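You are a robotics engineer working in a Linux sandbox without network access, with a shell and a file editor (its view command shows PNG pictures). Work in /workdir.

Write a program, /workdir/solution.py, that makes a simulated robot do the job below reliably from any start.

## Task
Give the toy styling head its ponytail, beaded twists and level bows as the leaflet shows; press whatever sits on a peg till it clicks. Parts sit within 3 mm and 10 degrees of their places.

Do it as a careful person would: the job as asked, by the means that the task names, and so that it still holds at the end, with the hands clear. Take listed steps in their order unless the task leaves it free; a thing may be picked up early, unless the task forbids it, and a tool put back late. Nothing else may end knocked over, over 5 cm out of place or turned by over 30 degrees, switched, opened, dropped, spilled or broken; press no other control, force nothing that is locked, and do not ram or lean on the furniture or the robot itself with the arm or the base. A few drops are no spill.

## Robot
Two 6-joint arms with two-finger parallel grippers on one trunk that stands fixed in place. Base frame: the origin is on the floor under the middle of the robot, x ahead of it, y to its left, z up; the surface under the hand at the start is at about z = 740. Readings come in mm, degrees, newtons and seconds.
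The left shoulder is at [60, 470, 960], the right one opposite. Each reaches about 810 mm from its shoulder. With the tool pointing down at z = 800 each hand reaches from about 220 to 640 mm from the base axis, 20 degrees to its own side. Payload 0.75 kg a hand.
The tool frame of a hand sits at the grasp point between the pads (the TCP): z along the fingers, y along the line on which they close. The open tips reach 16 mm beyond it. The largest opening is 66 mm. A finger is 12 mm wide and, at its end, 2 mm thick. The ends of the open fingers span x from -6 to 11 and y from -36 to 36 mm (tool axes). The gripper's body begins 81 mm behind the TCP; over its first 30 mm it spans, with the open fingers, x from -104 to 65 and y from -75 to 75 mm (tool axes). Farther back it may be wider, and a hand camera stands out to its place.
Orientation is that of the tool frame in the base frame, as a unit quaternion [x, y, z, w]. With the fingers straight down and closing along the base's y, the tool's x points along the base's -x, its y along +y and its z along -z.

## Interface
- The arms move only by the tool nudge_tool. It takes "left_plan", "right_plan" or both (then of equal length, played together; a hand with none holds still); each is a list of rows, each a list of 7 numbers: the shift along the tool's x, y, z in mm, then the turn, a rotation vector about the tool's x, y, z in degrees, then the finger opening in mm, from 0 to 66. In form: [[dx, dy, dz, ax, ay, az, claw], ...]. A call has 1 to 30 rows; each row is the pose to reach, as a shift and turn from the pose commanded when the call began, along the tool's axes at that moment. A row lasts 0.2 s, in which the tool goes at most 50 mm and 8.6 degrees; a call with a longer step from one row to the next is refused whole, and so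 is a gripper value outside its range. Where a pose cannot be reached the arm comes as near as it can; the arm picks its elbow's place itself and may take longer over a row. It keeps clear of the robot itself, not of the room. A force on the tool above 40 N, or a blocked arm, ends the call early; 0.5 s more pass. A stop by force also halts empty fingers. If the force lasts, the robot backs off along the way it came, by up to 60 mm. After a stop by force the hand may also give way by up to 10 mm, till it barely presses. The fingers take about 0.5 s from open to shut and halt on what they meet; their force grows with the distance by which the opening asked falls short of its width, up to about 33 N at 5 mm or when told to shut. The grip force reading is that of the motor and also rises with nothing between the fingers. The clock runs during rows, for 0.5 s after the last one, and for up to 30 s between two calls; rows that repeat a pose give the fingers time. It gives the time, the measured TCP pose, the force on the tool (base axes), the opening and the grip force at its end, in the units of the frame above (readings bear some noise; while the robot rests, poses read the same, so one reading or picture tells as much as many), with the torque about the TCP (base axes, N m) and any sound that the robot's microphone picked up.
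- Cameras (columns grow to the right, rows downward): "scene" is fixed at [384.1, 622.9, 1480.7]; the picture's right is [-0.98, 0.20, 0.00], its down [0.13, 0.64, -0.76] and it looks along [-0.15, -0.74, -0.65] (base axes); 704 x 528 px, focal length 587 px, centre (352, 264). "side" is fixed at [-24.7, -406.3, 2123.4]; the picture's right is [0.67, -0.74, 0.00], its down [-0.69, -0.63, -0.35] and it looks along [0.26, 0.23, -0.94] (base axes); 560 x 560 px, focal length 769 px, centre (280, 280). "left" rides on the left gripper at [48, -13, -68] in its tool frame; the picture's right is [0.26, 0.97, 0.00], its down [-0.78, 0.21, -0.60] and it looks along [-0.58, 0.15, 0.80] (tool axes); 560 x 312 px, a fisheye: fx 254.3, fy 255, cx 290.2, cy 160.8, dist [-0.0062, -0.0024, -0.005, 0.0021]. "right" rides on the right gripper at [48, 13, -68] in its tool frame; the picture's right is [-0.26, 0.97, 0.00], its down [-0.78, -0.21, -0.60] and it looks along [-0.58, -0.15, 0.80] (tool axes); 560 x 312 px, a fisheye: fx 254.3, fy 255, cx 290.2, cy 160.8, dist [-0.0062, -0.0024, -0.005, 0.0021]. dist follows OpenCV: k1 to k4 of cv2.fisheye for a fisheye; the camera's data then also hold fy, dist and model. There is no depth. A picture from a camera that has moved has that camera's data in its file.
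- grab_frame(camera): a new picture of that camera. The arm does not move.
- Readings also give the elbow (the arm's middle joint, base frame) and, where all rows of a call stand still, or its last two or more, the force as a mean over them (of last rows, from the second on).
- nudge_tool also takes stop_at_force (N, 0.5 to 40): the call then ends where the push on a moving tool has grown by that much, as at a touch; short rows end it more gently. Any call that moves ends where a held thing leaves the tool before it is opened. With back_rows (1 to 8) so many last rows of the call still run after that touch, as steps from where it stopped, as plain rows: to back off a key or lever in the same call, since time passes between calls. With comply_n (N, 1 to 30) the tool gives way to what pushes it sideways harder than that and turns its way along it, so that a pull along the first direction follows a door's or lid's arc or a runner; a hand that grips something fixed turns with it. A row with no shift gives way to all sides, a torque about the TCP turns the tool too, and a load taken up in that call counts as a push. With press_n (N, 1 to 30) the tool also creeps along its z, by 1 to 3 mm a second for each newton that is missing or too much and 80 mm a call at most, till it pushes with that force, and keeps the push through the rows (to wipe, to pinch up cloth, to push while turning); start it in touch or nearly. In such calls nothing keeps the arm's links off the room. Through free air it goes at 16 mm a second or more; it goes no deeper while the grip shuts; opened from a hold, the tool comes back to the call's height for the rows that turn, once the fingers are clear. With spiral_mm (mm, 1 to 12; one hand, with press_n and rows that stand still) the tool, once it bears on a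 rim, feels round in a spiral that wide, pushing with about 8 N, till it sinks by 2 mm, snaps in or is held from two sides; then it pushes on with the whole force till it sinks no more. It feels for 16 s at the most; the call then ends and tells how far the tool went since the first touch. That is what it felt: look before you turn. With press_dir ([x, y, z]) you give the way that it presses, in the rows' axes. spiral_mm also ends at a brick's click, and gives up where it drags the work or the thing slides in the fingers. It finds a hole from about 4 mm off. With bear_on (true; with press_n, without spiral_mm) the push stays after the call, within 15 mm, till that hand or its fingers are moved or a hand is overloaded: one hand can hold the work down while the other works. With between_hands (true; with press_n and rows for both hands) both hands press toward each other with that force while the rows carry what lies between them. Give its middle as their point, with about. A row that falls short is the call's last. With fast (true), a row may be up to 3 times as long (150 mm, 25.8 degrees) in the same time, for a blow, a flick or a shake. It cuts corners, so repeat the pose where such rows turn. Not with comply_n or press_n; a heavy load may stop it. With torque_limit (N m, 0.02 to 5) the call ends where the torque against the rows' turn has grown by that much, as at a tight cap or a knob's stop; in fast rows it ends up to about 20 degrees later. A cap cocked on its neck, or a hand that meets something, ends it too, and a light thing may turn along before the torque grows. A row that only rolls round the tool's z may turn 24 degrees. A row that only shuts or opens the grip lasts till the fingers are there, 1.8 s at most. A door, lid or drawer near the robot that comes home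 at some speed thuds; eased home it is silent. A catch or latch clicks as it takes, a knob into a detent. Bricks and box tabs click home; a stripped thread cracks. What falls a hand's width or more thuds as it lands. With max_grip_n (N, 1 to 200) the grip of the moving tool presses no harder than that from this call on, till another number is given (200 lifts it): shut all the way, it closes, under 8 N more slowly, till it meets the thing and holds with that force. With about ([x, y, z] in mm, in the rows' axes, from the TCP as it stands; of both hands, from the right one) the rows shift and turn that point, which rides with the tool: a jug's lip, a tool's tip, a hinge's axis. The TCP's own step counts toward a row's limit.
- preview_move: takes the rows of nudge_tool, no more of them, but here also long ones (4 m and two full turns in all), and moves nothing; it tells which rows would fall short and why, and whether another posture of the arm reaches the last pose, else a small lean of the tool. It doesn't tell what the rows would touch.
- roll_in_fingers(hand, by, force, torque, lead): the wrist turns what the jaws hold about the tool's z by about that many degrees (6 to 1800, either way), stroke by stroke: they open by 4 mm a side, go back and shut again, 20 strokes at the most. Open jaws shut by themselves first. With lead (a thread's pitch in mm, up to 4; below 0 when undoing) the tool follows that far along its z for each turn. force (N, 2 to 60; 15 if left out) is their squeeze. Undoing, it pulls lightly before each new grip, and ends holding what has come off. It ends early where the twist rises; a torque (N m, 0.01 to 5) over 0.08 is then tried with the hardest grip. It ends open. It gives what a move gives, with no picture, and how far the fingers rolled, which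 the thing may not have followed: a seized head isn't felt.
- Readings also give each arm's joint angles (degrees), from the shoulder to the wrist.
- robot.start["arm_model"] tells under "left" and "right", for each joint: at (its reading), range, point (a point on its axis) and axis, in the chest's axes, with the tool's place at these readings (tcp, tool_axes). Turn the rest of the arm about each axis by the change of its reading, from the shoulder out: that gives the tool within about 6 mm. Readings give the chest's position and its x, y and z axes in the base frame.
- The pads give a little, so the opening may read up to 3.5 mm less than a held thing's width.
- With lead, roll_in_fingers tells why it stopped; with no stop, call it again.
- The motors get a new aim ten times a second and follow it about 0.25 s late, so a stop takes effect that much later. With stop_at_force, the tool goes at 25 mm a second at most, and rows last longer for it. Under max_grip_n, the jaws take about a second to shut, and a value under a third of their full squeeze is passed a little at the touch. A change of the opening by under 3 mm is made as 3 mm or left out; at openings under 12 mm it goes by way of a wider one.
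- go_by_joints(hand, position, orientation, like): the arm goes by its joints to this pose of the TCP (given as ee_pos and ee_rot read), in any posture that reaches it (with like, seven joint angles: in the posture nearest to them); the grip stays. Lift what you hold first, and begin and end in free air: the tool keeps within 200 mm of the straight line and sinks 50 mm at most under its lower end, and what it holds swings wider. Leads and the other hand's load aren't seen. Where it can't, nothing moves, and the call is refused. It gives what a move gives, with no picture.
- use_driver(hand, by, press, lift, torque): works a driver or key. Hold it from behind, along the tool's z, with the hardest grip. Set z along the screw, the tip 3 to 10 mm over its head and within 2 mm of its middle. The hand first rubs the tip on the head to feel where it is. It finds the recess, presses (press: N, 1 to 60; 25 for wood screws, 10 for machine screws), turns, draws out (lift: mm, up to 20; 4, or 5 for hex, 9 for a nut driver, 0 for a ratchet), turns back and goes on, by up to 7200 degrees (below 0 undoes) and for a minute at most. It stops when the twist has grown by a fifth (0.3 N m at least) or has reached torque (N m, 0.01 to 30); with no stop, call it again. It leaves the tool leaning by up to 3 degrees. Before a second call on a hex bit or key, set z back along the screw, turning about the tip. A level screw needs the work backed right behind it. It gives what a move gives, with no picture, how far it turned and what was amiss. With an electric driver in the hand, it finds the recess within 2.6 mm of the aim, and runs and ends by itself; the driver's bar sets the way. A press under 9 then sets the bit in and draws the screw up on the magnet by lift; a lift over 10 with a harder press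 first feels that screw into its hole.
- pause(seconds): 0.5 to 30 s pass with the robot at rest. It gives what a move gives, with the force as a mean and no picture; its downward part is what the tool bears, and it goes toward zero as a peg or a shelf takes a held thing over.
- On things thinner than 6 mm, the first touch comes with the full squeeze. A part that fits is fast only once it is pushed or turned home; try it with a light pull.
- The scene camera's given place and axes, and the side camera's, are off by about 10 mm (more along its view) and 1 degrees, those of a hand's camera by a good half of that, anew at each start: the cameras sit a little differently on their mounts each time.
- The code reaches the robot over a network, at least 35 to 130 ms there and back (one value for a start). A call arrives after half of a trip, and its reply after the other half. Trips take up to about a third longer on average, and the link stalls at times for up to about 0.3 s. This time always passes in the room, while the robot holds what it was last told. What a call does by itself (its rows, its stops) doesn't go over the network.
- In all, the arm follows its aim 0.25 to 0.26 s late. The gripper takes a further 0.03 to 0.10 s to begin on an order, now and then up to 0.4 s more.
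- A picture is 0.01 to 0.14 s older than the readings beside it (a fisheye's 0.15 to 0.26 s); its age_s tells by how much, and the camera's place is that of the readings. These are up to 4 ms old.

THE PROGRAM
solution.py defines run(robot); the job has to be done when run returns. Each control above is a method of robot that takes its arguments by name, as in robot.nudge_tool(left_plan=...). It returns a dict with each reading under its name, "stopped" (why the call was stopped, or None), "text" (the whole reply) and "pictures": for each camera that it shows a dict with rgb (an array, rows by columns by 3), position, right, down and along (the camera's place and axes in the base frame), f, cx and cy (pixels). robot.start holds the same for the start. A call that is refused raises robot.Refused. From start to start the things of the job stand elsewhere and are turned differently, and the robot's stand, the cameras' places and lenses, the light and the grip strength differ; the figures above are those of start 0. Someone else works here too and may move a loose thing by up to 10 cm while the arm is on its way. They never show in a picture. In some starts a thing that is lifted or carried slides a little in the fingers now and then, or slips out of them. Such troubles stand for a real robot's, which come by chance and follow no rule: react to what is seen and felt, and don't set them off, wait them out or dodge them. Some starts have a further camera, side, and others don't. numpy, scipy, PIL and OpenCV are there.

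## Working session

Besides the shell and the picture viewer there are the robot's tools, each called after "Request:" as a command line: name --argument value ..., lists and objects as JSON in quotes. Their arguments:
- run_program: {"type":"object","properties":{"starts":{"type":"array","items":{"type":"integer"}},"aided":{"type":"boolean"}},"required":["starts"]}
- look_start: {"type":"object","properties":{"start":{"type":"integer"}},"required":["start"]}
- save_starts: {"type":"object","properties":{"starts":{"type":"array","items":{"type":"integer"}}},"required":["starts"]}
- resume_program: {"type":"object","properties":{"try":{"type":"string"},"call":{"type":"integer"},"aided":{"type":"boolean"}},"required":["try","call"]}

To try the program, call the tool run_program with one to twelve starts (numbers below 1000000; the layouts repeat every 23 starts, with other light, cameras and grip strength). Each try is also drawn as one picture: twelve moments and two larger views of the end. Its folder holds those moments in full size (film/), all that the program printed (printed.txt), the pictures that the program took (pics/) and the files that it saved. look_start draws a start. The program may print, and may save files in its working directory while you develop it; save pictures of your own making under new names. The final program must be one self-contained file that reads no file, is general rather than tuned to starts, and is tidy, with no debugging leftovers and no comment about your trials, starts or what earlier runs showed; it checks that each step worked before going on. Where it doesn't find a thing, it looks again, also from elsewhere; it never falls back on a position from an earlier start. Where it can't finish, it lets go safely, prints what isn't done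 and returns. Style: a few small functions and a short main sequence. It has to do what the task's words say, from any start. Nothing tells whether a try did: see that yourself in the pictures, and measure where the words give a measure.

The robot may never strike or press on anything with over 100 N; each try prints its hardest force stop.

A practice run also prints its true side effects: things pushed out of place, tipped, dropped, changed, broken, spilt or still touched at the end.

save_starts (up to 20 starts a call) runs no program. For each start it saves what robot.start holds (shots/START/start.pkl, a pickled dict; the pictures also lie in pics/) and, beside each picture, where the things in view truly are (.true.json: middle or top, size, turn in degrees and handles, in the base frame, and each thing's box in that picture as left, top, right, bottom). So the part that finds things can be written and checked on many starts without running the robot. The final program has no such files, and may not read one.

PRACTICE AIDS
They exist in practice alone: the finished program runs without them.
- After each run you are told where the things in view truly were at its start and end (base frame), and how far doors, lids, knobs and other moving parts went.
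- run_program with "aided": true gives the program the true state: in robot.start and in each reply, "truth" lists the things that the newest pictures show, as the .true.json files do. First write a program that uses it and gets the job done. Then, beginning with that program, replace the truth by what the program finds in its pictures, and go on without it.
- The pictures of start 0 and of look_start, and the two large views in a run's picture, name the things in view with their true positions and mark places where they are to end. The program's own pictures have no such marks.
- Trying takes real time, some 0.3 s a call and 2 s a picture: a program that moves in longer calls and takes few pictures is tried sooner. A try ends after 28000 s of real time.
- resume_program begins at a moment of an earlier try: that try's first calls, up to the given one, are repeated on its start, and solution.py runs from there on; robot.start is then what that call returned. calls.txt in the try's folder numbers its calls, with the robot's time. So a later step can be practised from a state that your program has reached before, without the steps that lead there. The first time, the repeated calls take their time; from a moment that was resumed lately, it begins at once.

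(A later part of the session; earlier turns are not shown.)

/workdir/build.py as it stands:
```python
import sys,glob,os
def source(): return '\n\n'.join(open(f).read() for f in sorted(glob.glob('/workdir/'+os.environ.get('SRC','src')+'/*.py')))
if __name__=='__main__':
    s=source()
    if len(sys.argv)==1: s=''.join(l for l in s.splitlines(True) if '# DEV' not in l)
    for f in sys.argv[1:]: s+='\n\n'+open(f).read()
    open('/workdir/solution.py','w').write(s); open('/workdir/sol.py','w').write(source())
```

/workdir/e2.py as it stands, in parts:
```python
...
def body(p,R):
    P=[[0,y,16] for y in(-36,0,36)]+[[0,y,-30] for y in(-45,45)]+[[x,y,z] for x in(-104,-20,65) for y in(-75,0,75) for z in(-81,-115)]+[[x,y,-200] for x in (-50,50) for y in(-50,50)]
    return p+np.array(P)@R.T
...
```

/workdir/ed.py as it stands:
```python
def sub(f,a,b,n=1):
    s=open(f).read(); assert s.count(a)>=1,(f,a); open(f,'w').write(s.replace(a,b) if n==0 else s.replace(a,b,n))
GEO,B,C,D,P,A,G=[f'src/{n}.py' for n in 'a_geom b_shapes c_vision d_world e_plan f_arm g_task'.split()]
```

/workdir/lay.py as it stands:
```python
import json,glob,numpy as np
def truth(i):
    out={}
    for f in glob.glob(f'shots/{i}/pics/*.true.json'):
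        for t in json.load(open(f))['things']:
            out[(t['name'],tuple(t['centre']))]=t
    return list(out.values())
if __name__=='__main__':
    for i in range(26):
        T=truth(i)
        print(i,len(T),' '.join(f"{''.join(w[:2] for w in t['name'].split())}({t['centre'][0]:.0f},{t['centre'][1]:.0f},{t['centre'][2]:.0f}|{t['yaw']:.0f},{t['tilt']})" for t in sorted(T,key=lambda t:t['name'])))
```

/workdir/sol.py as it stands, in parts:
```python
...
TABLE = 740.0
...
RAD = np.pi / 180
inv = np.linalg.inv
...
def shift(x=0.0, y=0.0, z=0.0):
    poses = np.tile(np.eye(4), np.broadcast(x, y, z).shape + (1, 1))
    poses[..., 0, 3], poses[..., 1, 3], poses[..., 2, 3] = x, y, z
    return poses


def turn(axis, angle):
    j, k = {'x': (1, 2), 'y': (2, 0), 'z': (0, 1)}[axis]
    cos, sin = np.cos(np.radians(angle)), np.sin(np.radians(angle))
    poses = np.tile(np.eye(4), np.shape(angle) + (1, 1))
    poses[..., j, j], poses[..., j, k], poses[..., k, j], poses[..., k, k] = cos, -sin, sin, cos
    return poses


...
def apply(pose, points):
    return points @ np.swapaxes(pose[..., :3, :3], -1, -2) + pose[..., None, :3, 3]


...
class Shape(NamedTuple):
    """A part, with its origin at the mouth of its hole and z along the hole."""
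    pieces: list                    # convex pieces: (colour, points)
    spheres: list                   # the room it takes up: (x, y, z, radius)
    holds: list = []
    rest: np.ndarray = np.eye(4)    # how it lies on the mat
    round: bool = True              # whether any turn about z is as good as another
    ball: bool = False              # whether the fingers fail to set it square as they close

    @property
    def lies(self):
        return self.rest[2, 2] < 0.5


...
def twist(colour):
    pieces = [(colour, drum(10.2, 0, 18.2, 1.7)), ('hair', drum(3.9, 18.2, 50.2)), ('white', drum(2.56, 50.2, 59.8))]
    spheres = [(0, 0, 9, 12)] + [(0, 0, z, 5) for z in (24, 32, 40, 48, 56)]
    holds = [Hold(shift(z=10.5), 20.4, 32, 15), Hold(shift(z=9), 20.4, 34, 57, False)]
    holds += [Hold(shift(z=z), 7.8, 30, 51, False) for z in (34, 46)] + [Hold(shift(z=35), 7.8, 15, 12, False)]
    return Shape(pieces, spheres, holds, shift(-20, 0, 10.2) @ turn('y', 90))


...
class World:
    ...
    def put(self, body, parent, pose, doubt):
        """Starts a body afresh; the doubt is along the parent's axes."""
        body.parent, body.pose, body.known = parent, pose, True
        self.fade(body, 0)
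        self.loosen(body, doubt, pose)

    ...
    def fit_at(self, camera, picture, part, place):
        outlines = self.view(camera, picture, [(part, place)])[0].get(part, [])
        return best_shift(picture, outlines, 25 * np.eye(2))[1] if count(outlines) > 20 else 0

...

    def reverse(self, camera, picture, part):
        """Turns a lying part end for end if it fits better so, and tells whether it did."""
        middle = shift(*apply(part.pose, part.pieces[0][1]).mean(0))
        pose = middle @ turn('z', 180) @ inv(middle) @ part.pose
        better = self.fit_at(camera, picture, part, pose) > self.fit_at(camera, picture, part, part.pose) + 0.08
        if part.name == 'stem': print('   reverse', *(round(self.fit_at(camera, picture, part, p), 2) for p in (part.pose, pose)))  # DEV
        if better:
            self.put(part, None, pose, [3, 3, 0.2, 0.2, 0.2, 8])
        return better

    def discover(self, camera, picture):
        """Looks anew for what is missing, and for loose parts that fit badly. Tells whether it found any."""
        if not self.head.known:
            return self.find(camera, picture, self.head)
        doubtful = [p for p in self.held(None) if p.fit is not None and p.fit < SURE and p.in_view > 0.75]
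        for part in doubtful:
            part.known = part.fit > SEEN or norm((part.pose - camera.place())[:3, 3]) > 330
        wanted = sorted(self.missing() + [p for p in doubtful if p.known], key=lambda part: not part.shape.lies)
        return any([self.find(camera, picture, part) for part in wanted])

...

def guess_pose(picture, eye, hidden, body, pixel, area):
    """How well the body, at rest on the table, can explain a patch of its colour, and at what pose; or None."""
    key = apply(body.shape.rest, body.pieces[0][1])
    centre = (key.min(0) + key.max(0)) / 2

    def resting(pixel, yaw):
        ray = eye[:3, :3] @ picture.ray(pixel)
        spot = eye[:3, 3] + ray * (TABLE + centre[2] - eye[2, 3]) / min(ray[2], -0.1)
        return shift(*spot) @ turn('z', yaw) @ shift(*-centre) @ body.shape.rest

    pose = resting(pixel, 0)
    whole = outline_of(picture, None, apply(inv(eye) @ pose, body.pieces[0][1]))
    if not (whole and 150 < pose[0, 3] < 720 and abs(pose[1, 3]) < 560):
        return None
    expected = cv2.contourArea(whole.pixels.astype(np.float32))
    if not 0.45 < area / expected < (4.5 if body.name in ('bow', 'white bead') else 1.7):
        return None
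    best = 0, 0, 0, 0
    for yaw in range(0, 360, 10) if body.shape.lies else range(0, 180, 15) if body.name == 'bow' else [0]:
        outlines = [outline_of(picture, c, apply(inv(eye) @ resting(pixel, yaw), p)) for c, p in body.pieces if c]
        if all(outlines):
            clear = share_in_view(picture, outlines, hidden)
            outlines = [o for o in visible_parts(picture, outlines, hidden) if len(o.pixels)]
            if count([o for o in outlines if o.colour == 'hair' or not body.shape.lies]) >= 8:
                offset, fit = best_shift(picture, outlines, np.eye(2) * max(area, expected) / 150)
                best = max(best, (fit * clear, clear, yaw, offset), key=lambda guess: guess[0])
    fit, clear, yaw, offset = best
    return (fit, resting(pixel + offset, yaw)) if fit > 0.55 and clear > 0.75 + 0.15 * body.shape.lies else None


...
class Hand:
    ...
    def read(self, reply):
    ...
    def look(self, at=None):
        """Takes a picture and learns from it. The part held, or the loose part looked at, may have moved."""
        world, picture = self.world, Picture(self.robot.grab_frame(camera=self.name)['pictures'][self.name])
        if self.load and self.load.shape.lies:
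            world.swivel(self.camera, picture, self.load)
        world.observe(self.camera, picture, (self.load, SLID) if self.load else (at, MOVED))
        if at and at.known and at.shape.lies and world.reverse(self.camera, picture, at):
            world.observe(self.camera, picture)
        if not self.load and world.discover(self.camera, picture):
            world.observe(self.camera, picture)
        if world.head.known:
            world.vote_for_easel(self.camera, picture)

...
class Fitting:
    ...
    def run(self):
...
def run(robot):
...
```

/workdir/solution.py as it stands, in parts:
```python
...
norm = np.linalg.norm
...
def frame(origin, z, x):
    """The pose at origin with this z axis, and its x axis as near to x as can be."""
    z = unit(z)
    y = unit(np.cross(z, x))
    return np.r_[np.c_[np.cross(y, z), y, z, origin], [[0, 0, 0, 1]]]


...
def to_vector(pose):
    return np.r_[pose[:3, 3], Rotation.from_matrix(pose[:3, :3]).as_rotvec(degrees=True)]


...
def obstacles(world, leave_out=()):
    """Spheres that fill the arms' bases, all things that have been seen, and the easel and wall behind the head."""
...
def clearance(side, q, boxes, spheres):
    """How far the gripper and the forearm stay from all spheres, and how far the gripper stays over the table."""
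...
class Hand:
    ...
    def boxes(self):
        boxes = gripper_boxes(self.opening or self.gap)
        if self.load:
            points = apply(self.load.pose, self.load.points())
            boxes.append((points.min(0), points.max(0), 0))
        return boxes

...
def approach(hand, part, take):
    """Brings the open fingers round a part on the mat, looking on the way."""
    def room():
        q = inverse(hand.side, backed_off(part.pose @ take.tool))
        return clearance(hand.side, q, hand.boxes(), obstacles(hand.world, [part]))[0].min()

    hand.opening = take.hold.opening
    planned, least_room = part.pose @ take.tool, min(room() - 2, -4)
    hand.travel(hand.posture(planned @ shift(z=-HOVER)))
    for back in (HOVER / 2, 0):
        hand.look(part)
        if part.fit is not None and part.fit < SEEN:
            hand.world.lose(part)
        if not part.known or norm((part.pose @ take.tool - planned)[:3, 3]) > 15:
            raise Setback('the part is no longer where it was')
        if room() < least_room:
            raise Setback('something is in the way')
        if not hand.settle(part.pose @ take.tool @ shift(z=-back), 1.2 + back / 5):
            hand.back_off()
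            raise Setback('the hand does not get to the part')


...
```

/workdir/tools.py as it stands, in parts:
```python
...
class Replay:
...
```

View /workdir/v/a.png

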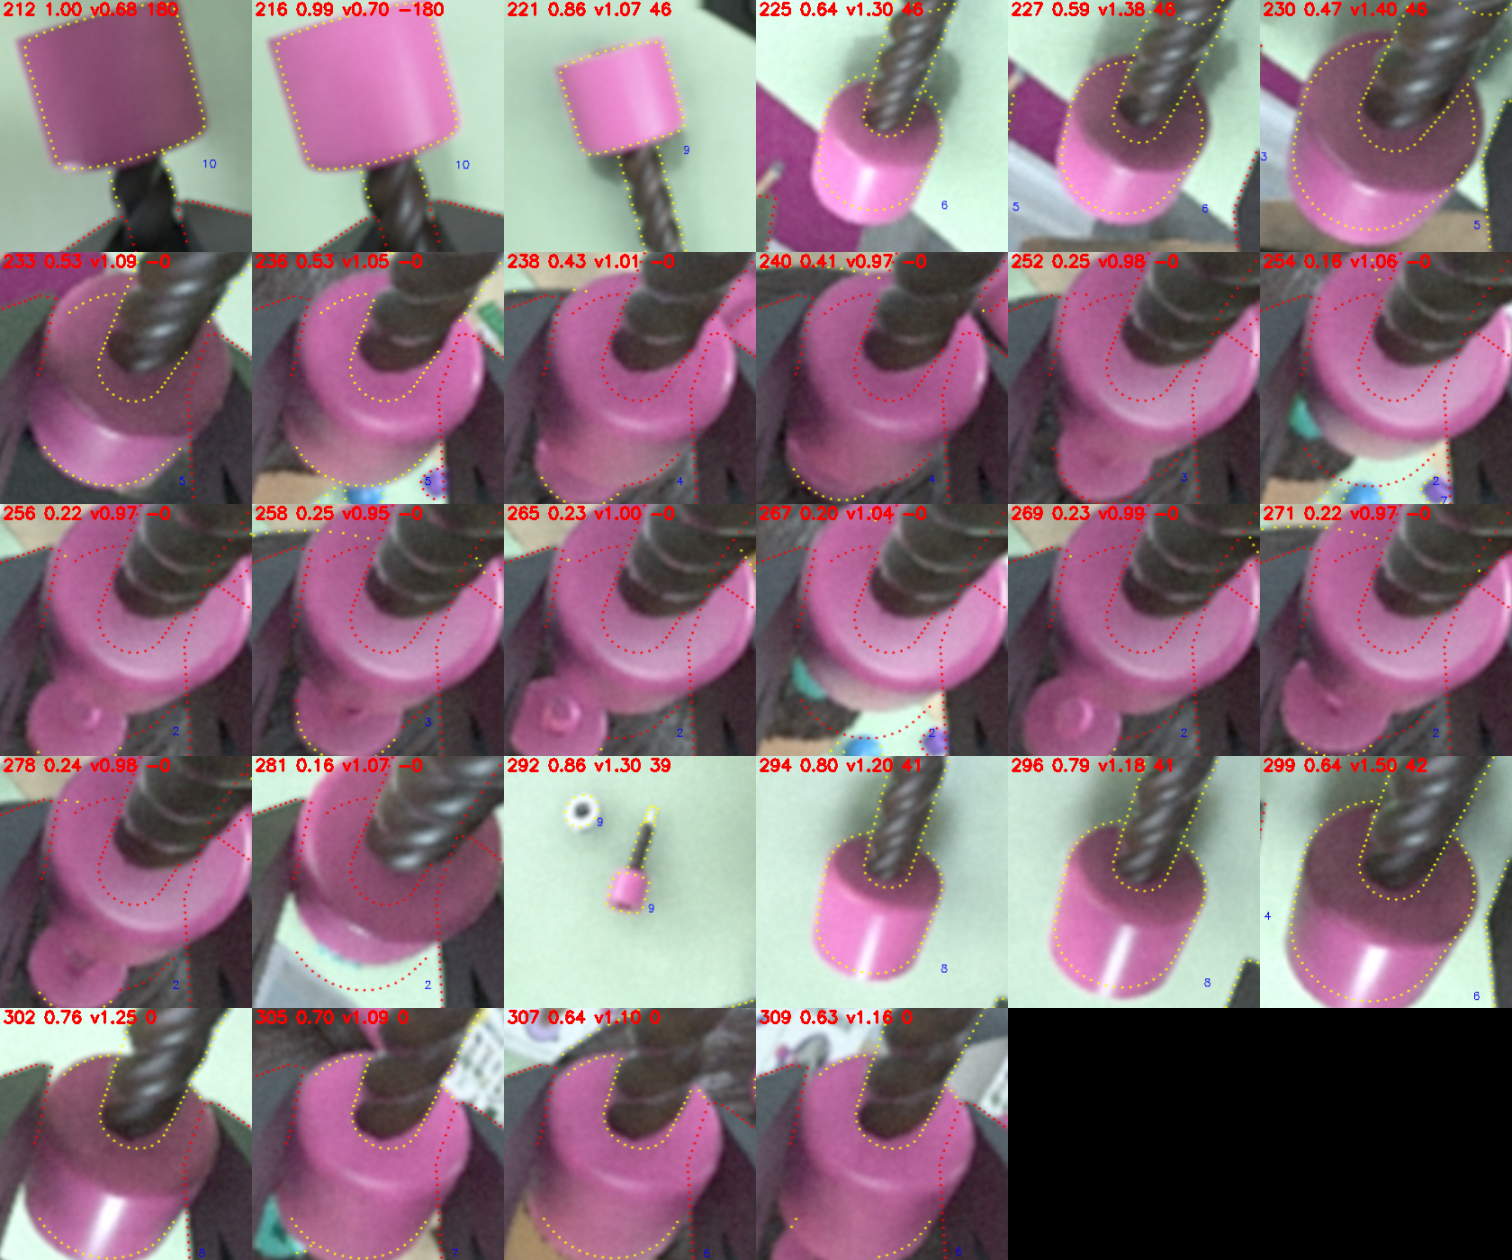

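```bash
cd /workdir && python3 - <<'EOF'
from ed import *
sub(B,"""    ball: bool = False              # whether the fingers fail to set it square as they close
""","""    ball: bool = False              # whether the fingers fail to set it square as they close
    other_rests: list = []
""")
sub(B,"""    return Shape(pieces, spheres, holds, shift(-20, 0, 10.2) @ turn('y', 90))""","""    level, on_its_tip = shift(-20, 0, 10.2) @ turn('y', 90), shift(-20, 0, 13.1) @ turn('y', 100.2)
    return Shape(pieces, spheres, holds, level, other_rests=[on_its_tip])""")
s=open(D).read(); a=s.index('    def reverse('); b=s.index('    def discover(')
s=s[:a]+'''    def rethink(self, camera, picture, part):
        """Lets a lying part rest in another way, or end for end, if it fits better so. Tells whether it did."""
        spot = key_centre(part, part.pose)
        yaw = np.arctan2(part.pose[1, 2], part.pose[0, 2]) / RAD
        poses = [resting(part, rest, spot, yaw + end) for rest in [part.shape.rest] + part.shape.other_rests for end in (0, 180)]
        fit, pose = max(((self.fit_at(camera, picture, part, pose), pose) for pose in poses
                         if pose[:3, 2] @ part.pose[:3, 2] < np.cos(5 * RAD)), key=lambda guess: guess[0])
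        better = fit > self.fit_at(camera, picture, part, part.pose) + 0.08
        print('   rethink', round(self.fit_at(camera, picture, part, part.pose), 2), round(fit, 2), pose[2, 2].round(2), better * '!')  # DEV
        if better:
            self.put(part, None, pose, [3, 3, 0.2, 0.2, 0.2, 8])
        return better

'''+s[b:]
s=s.replace('''def guess_pose(picture, eye, hidden, body, pixel, area):
    """How well the body, at rest on the table, can explain a patch of its colour, and at what pose; or None."""
    key = apply(body.shape.rest, body.pieces[0][1])
    centre = (key.min(0) + key.max(0)) / 2

    def resting(pixel, yaw):
        ray = eye[:3, :3] @ picture.ray(pixel)
        spot = eye[:3, 3] + ray * (TABLE + centre[2] - eye[2, 3]) / min(ray[2], -0.1)
        return shift(*spot) @ turn('z', yaw) @ shift(*-centre) @ body.shape.rest

    pose = resting(pixel, 0)
''','''def key_centre(body, pose):
    """The middle of the piece by whose colour a body is looked for."""
    key = apply(pose, body.pieces[0][1])
    return (key.min(0) + key.max(0)) / 2


def resting(body, rest, spot, yaw):
    return shift(*spot[:2], TABLE) @ turn('z', yaw) @ shift(*-key_centre(body, rest)[:2]) @ rest


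def guess_pose(picture, eye, hidden, body, pixel, area):
    """How well the body, at rest on the table, can explain a patch of its colour, and at what pose; or None."""
    drop = TABLE + key_centre(body, body.shape.rest)[2] - eye[2, 3]

    def behind(pixel, yaw):
        ray = eye[:3, :3] @ picture.ray(pixel)
        return resting(body, body.shape.rest, eye[:3, 3] + ray * drop / min(ray[2], -0.1), yaw)

    pose = behind(pixel, 0)
''').replace("inv(eye) @ resting(pixel, yaw)","inv(eye) @ behind(pixel, yaw)").replace("(fit, resting(pixel + offset, yaw))","(fit, behind(pixel + offset, yaw))")
open(D,'w').write(s)
sub(A,"world.reverse(","world.rethink(")
EOF
for r in 23:26 23:49 23:72 23:68; do (python3 - $r <<'EOF' | grep "rethink\|^stem\|^pink t\|^blue t\|ends\| at " | tr '\n' '|' | sed 's/   rethink//g' | cut -c1-1500; echo) &
from tools import *
try: run(Replay(sys.argv[1],262))
except End: pass
EOF
wait; done
```

```text
stem right 9.8 tilt 90 relay # 39|

stem right 9.7 tilt -98 relay # 21|

stem right 9.8 tilt 90 relay # 27|

stem left 1.2 tilt 75  # 25|
Traceback (most recent call last):
  File "<stdin>", line 2, in <module>
  File "sol.py", line 1522, in run
    do_step(world, hands, steps[0])
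    ~~~~~~~^^^^^^^^^^^^^^^^^^^^^^^^
  File "sol.py", line 1497, in do_step
    pick(use(hands, take.hand), part, take)
    ~~~~^^^^^^^^^^^^^^^^^^^^^^^^^^^^^^^^^^^
  File "sol.py", line 1291, in pick
    approach(hand, part, take)
    ~~~~~~~~^^^^^^^^^^^^^^^^^^
  File "sol.py", line 1277, in approach
    hand.look(part)
    ~~~~~~~~~^^^^^^
  File "sol.py", line 1203, in look
    if at and at.known and at.shape.lies and world.rethink(self.camera, picture, at):
                                             ~~~~~~~~~~~~~^^^^^^^^^^^^^^^^^^^^^^^^^^
  File "sol.py", line 671, in rethink
    print('   rethink', round(self.fit_at(camera, picture, part, part.pose), 2), round(fit, 2), pose[2, 2].round(2), better * '!')  # DEV
                                                                                                                     ~~~~~~~^~~~~
TypeError: can't multiply sequence by non-int of type 'numpy.bool'
Traceback (most recent call last):
  File "<stdin>", line 2, in <module>
  File "sol.py", line 1522, in run
    do_step(world, hands, steps[0])
    ~~~~~~~^^^^^^^^^^^^^^^^^^^^^^^^
  File "sol.py", line 1497, in do_step
    pick(use(hands, take.hand), part, take)
    ~~~~^^^^^^^^^^^^^^^^^^^^^^^^^^^^^^^^^^^
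  File "sol.py", line 1291, in pick
    approach(hand, part, take)
    ~~~~~~~~^^^^^^^^^^^^^^^^^^
  File "sol.py", line 1277, in approach
    hand.look(part)
    ~~~~~~~~~^^^^^^
  File "sol.py", line 1203, in look
    if at and at.known and at.shape.lies and world.rethink(self.camera, picture, at):
                                             ~~~~~~~~~~~~~^^^^^^^^^^^^^^^^^^^^^^^^^^
  File "sol.py", line 671, in rethink
    print('   rethink', round(self.fit_at(camera, picture, part, part.pose), 2), round(fit, 2), pose[2, 2].round(2), better * '!')  # DEV
                                                                                                                     ~~~~~~~^~~~~
TypeError: can't multiply sequence by non-int of type 'numpy.bool'
Traceback (most recent call last):
  File "<stdin>", line 2, in <module>
  File "sol.py", line 1522, in run
    do_step(world, hands, steps[0])
    ~~~~~~~^^^^^^^^^^^^^^^^^^^^^^^^
  File "sol.py", line 1497, in do_step
    pick(use(hands, take.hand), part, take)
    ~~~~^^^^^^^^^^^^^^^^^^^^^^^^^^^^^^^^^^^
  File "sol.py", line 1291, in pick
    approach(hand, part, take)
    ~~~~~~~~^^^^^^^^^^^^^^^^^^
  File "sol.py", line 1277, in approach
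    hand.look(part)
    ~~~~~~~~~^^^^^^
  File "sol.py", line 1203, in look
    if at and at.known and at.shape.lies and world.rethink(self.camera, picture, at):
                                             ~~~~~~~~~~~~~^^^^^^^^^^^^^^^^^^^^^^^^^^
  File "sol.py", line 671, in rethink
    print('   rethink', round(self.fit_at(camera, picture, part, part.pose), 2), round(fit, 2), pose[2, 2].round(2), better * '!')  # DEV
                                                                                                                     ~~~~~~~^~~~~
TypeError: can't multiply sequence by non-int of type 'numpy.bool'
Traceback (most recent call last):
  File "<stdin>", line 2, in <module>
  File "sol.py", line 1522, in run
    do_step(world, hands, steps[0])
    ~~~~~~~^^^^^^^^^^^^^^^^^^^^^^^^
  File "sol.py", line 1497, in do_step
    pick(use(hands, take.hand), part, take)
    ~~~~^^^^^^^^^^^^^^^^^^^^^^^^^^^^^^^^^^^
  File "sol.py", line 1291, in pick
    approach(hand, part, take)
    ~~~~~~~~^^^^^^^^^^^^^^^^^^
  File "sol.py", line 1277, in approach
    hand.look(part)
    ~~~~~~~~~^^^^^^
  File "sol.py", line 1203, in look
    if at and at.known and at.shape.lies and world.rethink(self.camera, picture, at):
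                                             ~~~~~~~~~~~~~^^^^^^^^^^^^^^^^^^^^^^^^^^
  File "sol.py", line 671, in rethink
    print('   rethink', round(self.fit_at(camera, picture, part, part.pose), 2), round(fit, 2), pose[2, 2].round(2), better * '!')  # DEV
                                                                                                                     ~~~~~~~^~~~~
TypeError: can't multiply sequence by non-int of type 'numpy.bool'
```

```bash
cd /workdir && sed -i "s/better \* '!'/int(better) * '!'/" src/d_world.py && cat > t44.py <<'EOF'
from tools import *
try: run(Replay(sys.argv[1],int(sys.argv[2])))
except End: pass
EOF
f(){ python3 t44.py $1 262 2>&1 | grep "rethink\|^stem\|^pink t\|^blue t\|ends\| at \|Error" | sed 's/   rethink//g; s/   at \[.*\] fit/ fit/; s/ \[.*//' | tr '\n' '|' | cut -c1-1300; echo; }; (f 23:26; f 23:49) > /tmp/a & (f 23:72; f 23:68) > /tmp/b; wait; cat /tmp/a /tmp/b
```

```text
stem right 9.8 tilt 90 relay # 39| 0.73 0.53 -0.09 | 0.64 0.54 -0.09 | fit 0.53 gap 0.3 held 0.84| 0.86 0.66 -0.09 |stem left 0.6 tilt 75  # 58| 0.95 0.68 -0.09 | 0.95 0.53 -0.09 | fit 0.92 gap -1.1 held 0.92| fit 1.00 gap -2.4 held 1.00| fit 1.00 gap -0.6 held 1.00| fit 0.97 gap -2.7 held 0.97| fit 0.98 gap -3.6 held 0.90|pink twist right 23.1 tilt -75 relay # 199| 0.9 0.88 -0.18 | 0.89 0.75 -0.18 | fit 0.88 gap -0.3 held 1.00| 0.86 0.95 -0.18 !|pink twist left 2.1 tilt 60  # 221| 0.76 0.61 0.0 | 0.77 0.67 -0.18 |replay ends at 230 nudge_tool|

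stem right 9.7 tilt -98 relay # 21| 0.61 0.7 -0.09 !|stem: the part is no longer where it was|stem right 9.7 tilt 90 relay # 24| 0.79 0.58 -0.09 | 0.66 0.55 -0.09 | fit 0.53 gap -0.1 held 0.85| 0.9 0.68 -0.09 |stem left 0.6 tilt 75  # 41| 0.91 0.67 -0.09 | 0.91 0.55 -0.09 | fit 0.90 gap -0.9 held 0.82| fit 1.00 gap -2.3 held 1.00| fit 1.00 gap -0.5 held 1.00| fit 0.99 gap -2.5 held 0.99| fit 0.97 gap -3.1 held 0.83|pink twist right 23.0 tilt -75 relay # 182| 0.91 0.68 -0.18 | 0.9 0.72 -0.18 | fit 0.82 gap -0.2 held 0.98| 0.91 0.97 -0.18 |pink twist left 1.8 tilt 60  # 203| 0.84 0.96 -0.18 !|pink twist: something is in the way|pink twist left 2.9 tilt 50  # 207| 0.97 0.83 0.0 |replay ends at 212 nudge_tool|

stem right 9.8 tilt 90 relay # 27| 0.65 0.49 -0.09 | 0.57 0.52 -0.09 | fit 0.36 gap 1.1 held 0.74| 0.83 0.68 -0.09 |stem left 0.6 tilt 75  # 44| 0.94 0.75 -0.09 | 0.92 0.57 -0.09 | fit 0.84 gap -1.2 held 0.86| fit 1.00 gap -2.1 held 0.98| fit 1.00 gap -0.7 held 1.00| fit 0.88 gap -3.4 held 0.94| fit 0.98 gap -3.1 held 0.98|pink twist right 23.3 tilt -75 relay # 179| 0.93 0.78 -0.18 | 0.98 0.81 -0.18 | fit 0.94 gap -0.1 held 0.98| 0.99 0.97 -0.18 |pink twist left 1.9 tilt 60  # 199| 0.95 0.82 -0.18 | 0.95 0.81 -0.18 | fit 0.95 gap -0.6 held 0.96|blue twist right 3.0 tilt 75  # 227| 0.95 0.88 -0.18 | 0.96 0.91 -0.18 | fit 0.93 gap -0.6 held 0.92|replay ends at 263 nudge_tool|

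stem left 1.2 tilt 75  # 25| 0.98 0.62 -0.09 | 0.97 0.49 -0.09 | fit 0.93 gap -0.8 held 0.90| fit 1.00 gap -1.5 held 1.00| fit 1.00 gap -1.6 held 1.00| fit 0.96 gap -3.1 held 0.96|pink twist left 20.5 tilt -113 relay # 139| 0.99 0.64 -0.18 | 1.0 0.68 -0.18 | fit 0.93 gap 5.4 held 0.59|pink twist: the part cannot be brought there as it is held| 0.58 0.2 -0.18 |pink twist left 2.1 tilt 75  # 162| 0.83 0.88 -0.18 | 0.83 0.88 -0.18 | fit 0.76 gap -0.6 held 0.92|blue twist right 1.4 tilt 50  # 201| 0.77 0.75 -0.18 | 0.79 0.81 -0.18 | fit 0.79 gap -0.9 held 0.74| fit 1.00 gap -0.3 held 0.90|replay ends at 263 grab_frame|
```

```bash
cd /workdir && python3 - <<'EOF'
from ed import *
sub(D,"""            self.put(part, None, pose, [3, 3, 0.2, 0.2, 0.2, 8])
        return better""","""            self.put(part, None, frame(pose[:3, 3], pose[:3, 2], part.pose[:3, 0]), [3, 3, 0.2, 0.2, 0.2, 8])
        return better""")
sub(D,"        print('   rethink',","        if better: print('   rethink',")
sub(G,"""        return clearance(hand.side, q, hand.boxes(), obstacles(hand.world, [part]))[0].min()""","""        return np.min(clearance(hand.side, q, hand.boxes(), obstacles(hand.world, [part])))""")
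sub(G,"""norm((part.pose @ take.tool - planned)[:3, 3]) > 15:""","""abs(to_vector(inv(planned) @ part.pose @ take.tool)).max() > 15:""")
EOF
python3 build.py; awk 'length>120{print FILENAME":"FNR": "length}' src/*.py | wc -l; grep -v "# DEV" src/*.py | awk -F: '{l=$0; sub(/^[^:]*:/,"",l); if(length(l)>120) print}' ; wc -l solution.py
```

```text
31
src/b_shapes.py:    wing = np.concatenate([drum(3.6, 0, 12, 1, 16) + [x, y, 0] for x, y in ((4.9, 15.4), (-4.9, 15.4), (0.5, 5), (-0.5, 5))])
src/b_shapes.py:    holds = [Hold(shift(z=7), 38, 50, 0)] + [Hold(shift(z=7) @ turn('z', spin), 17, 36, 12, False) for spin in (60, 90, 120)]
src/c_vision.py:        inside, outside = (sample(picture.maps[o.colour], o.pixels + shifts[:, None] + k * o.probe * o.normals) for k in (-1, 1))
src/d_world.py:        rims = [np.r_[corners([0], np.arange(-200, 201, 16), [inset]), corners([0], (inset - 210, 210 - inset), (6, 14, 22, 30))]
src/d_world.py:                    evidence += [(rows, *e) for o in outlines[body] for e in edge_evidence(picture, seen_at, o, offset, reach)]
src/d_world.py:        poses = [resting(part, rest, spot, yaw + end) for rest in [part.shape.rest] + part.shape.other_rests for end in (0, 180)]
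src/d_world.py:            if not all((body.shape.lies and not rival.shape.lies) or (rival.shape.lies == body.shape.lies and fit > (rival.fit or 1) + 0.1)
src/d_world.py:                self.put(body, None, pose, [12, 12, 0.2, 0.2, 0.2, 8 if body.shape.lies or not body.shape.round else 0.1])
src/e_plan.py:GUARD = np.array([(0, 52, -86, 38), (0, -52, -86, 38), (-93, 0, -113, 34), (-46, 0, -117, 40), (57, 0, -82, 19), (0, 0, -152, 48),
src/e_plan.py:        edges = apply(easel, np.r_[corners([11], (-210, 210), np.arange(0, 291, 15)), corners([11], np.arange(-195, 196, 15), [288])])
src/e_plan.py:    for x0, x1, thickness, z0, z1, room in ((-2.5, 8, 3.5, 12, 16, 0), (-4.5, 10, 5.7, 6, 12, 0), (-7.5, 12.5, 10.7, -6, 6, 0),
src/e_plan.py:                                            (-13, 16, 17.5, -22, -6, 0), (-18, 24, 25, -34, -22, 1), (-23, 30, 36, -70, -34, 1)):
src/e_plan.py:    home, down = seats @ inv(held), seats[:, None] @ shift(z=np.array([step.travel + STANDOFF, step.travel / 2])) @ inv(held)
src/e_plan.py:        pad_costs = np.where(height > 0, 4 * ramp(np.arange(len(hold.pads)), 2, 13) ** 2 + 2 * ramp(height, 1.5, 0) ** 0.5, np.inf)
src/e_plan.py:            costs[hand, number, tilt] = fitting_costs(side, seats, step, inv(grasp(hold, tilt)), hold, spheres).min() + lean
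src/f_arm.py:            poses += [start @ to_pose(change * share) for share in np.linspace(0, 1, 2 + int(norm(change[:3]) / pace))[1:]]
src/f_arm.py:        self.read(self.robot.go_by_joints(hand=self.name, position=aim[:3, 3].tolist(), like=np.insert(q, 2, 0).tolist(),
src/f_arm.py:            room, stops = route(self.side, self.q + offsets, goal + offsets, self.boxes(), obstacles(self.world, [self.load]))
src/f_arm.py:        costs[np.minimum(*clearance(self.side, inverse(self.side, tools), self.boxes(), obstacles(self.world))) < 20] = np.inf
src/g_task.py:    """Viewpoints as (hand, eye, target, roll): of the whole mat, from all round the head, and then a second such set."""
src/g_task.py:            yield name, (around @ [190, 0, 250, 1])[:3], (around @ turn('z', -side * angle / 6) @ [100, 0, 0, 1])[:3], None
src/g_task.py:        spot = spots[cheapest(stroke_costs(hand.side, strokes, gripper_boxes(hold.opening), obstacles(hand.world, [part])))]
src/g_task.py:        self.seat = seats[cheapest(fitting_costs(hand.side, self.carrier.place() @ seats, self.step, planned, self.hold, spheres))]
src/g_task.py:        """Moves a part that has caught aside. If it caught above the pin's tip, it reaches farther than it seemed to."""
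src/g_task.py:    plans = [(part, *plan_carry(world, part, carrier, step, failed)) for part in world.held(None) if part.name == step.part]
1505 solution.py
```

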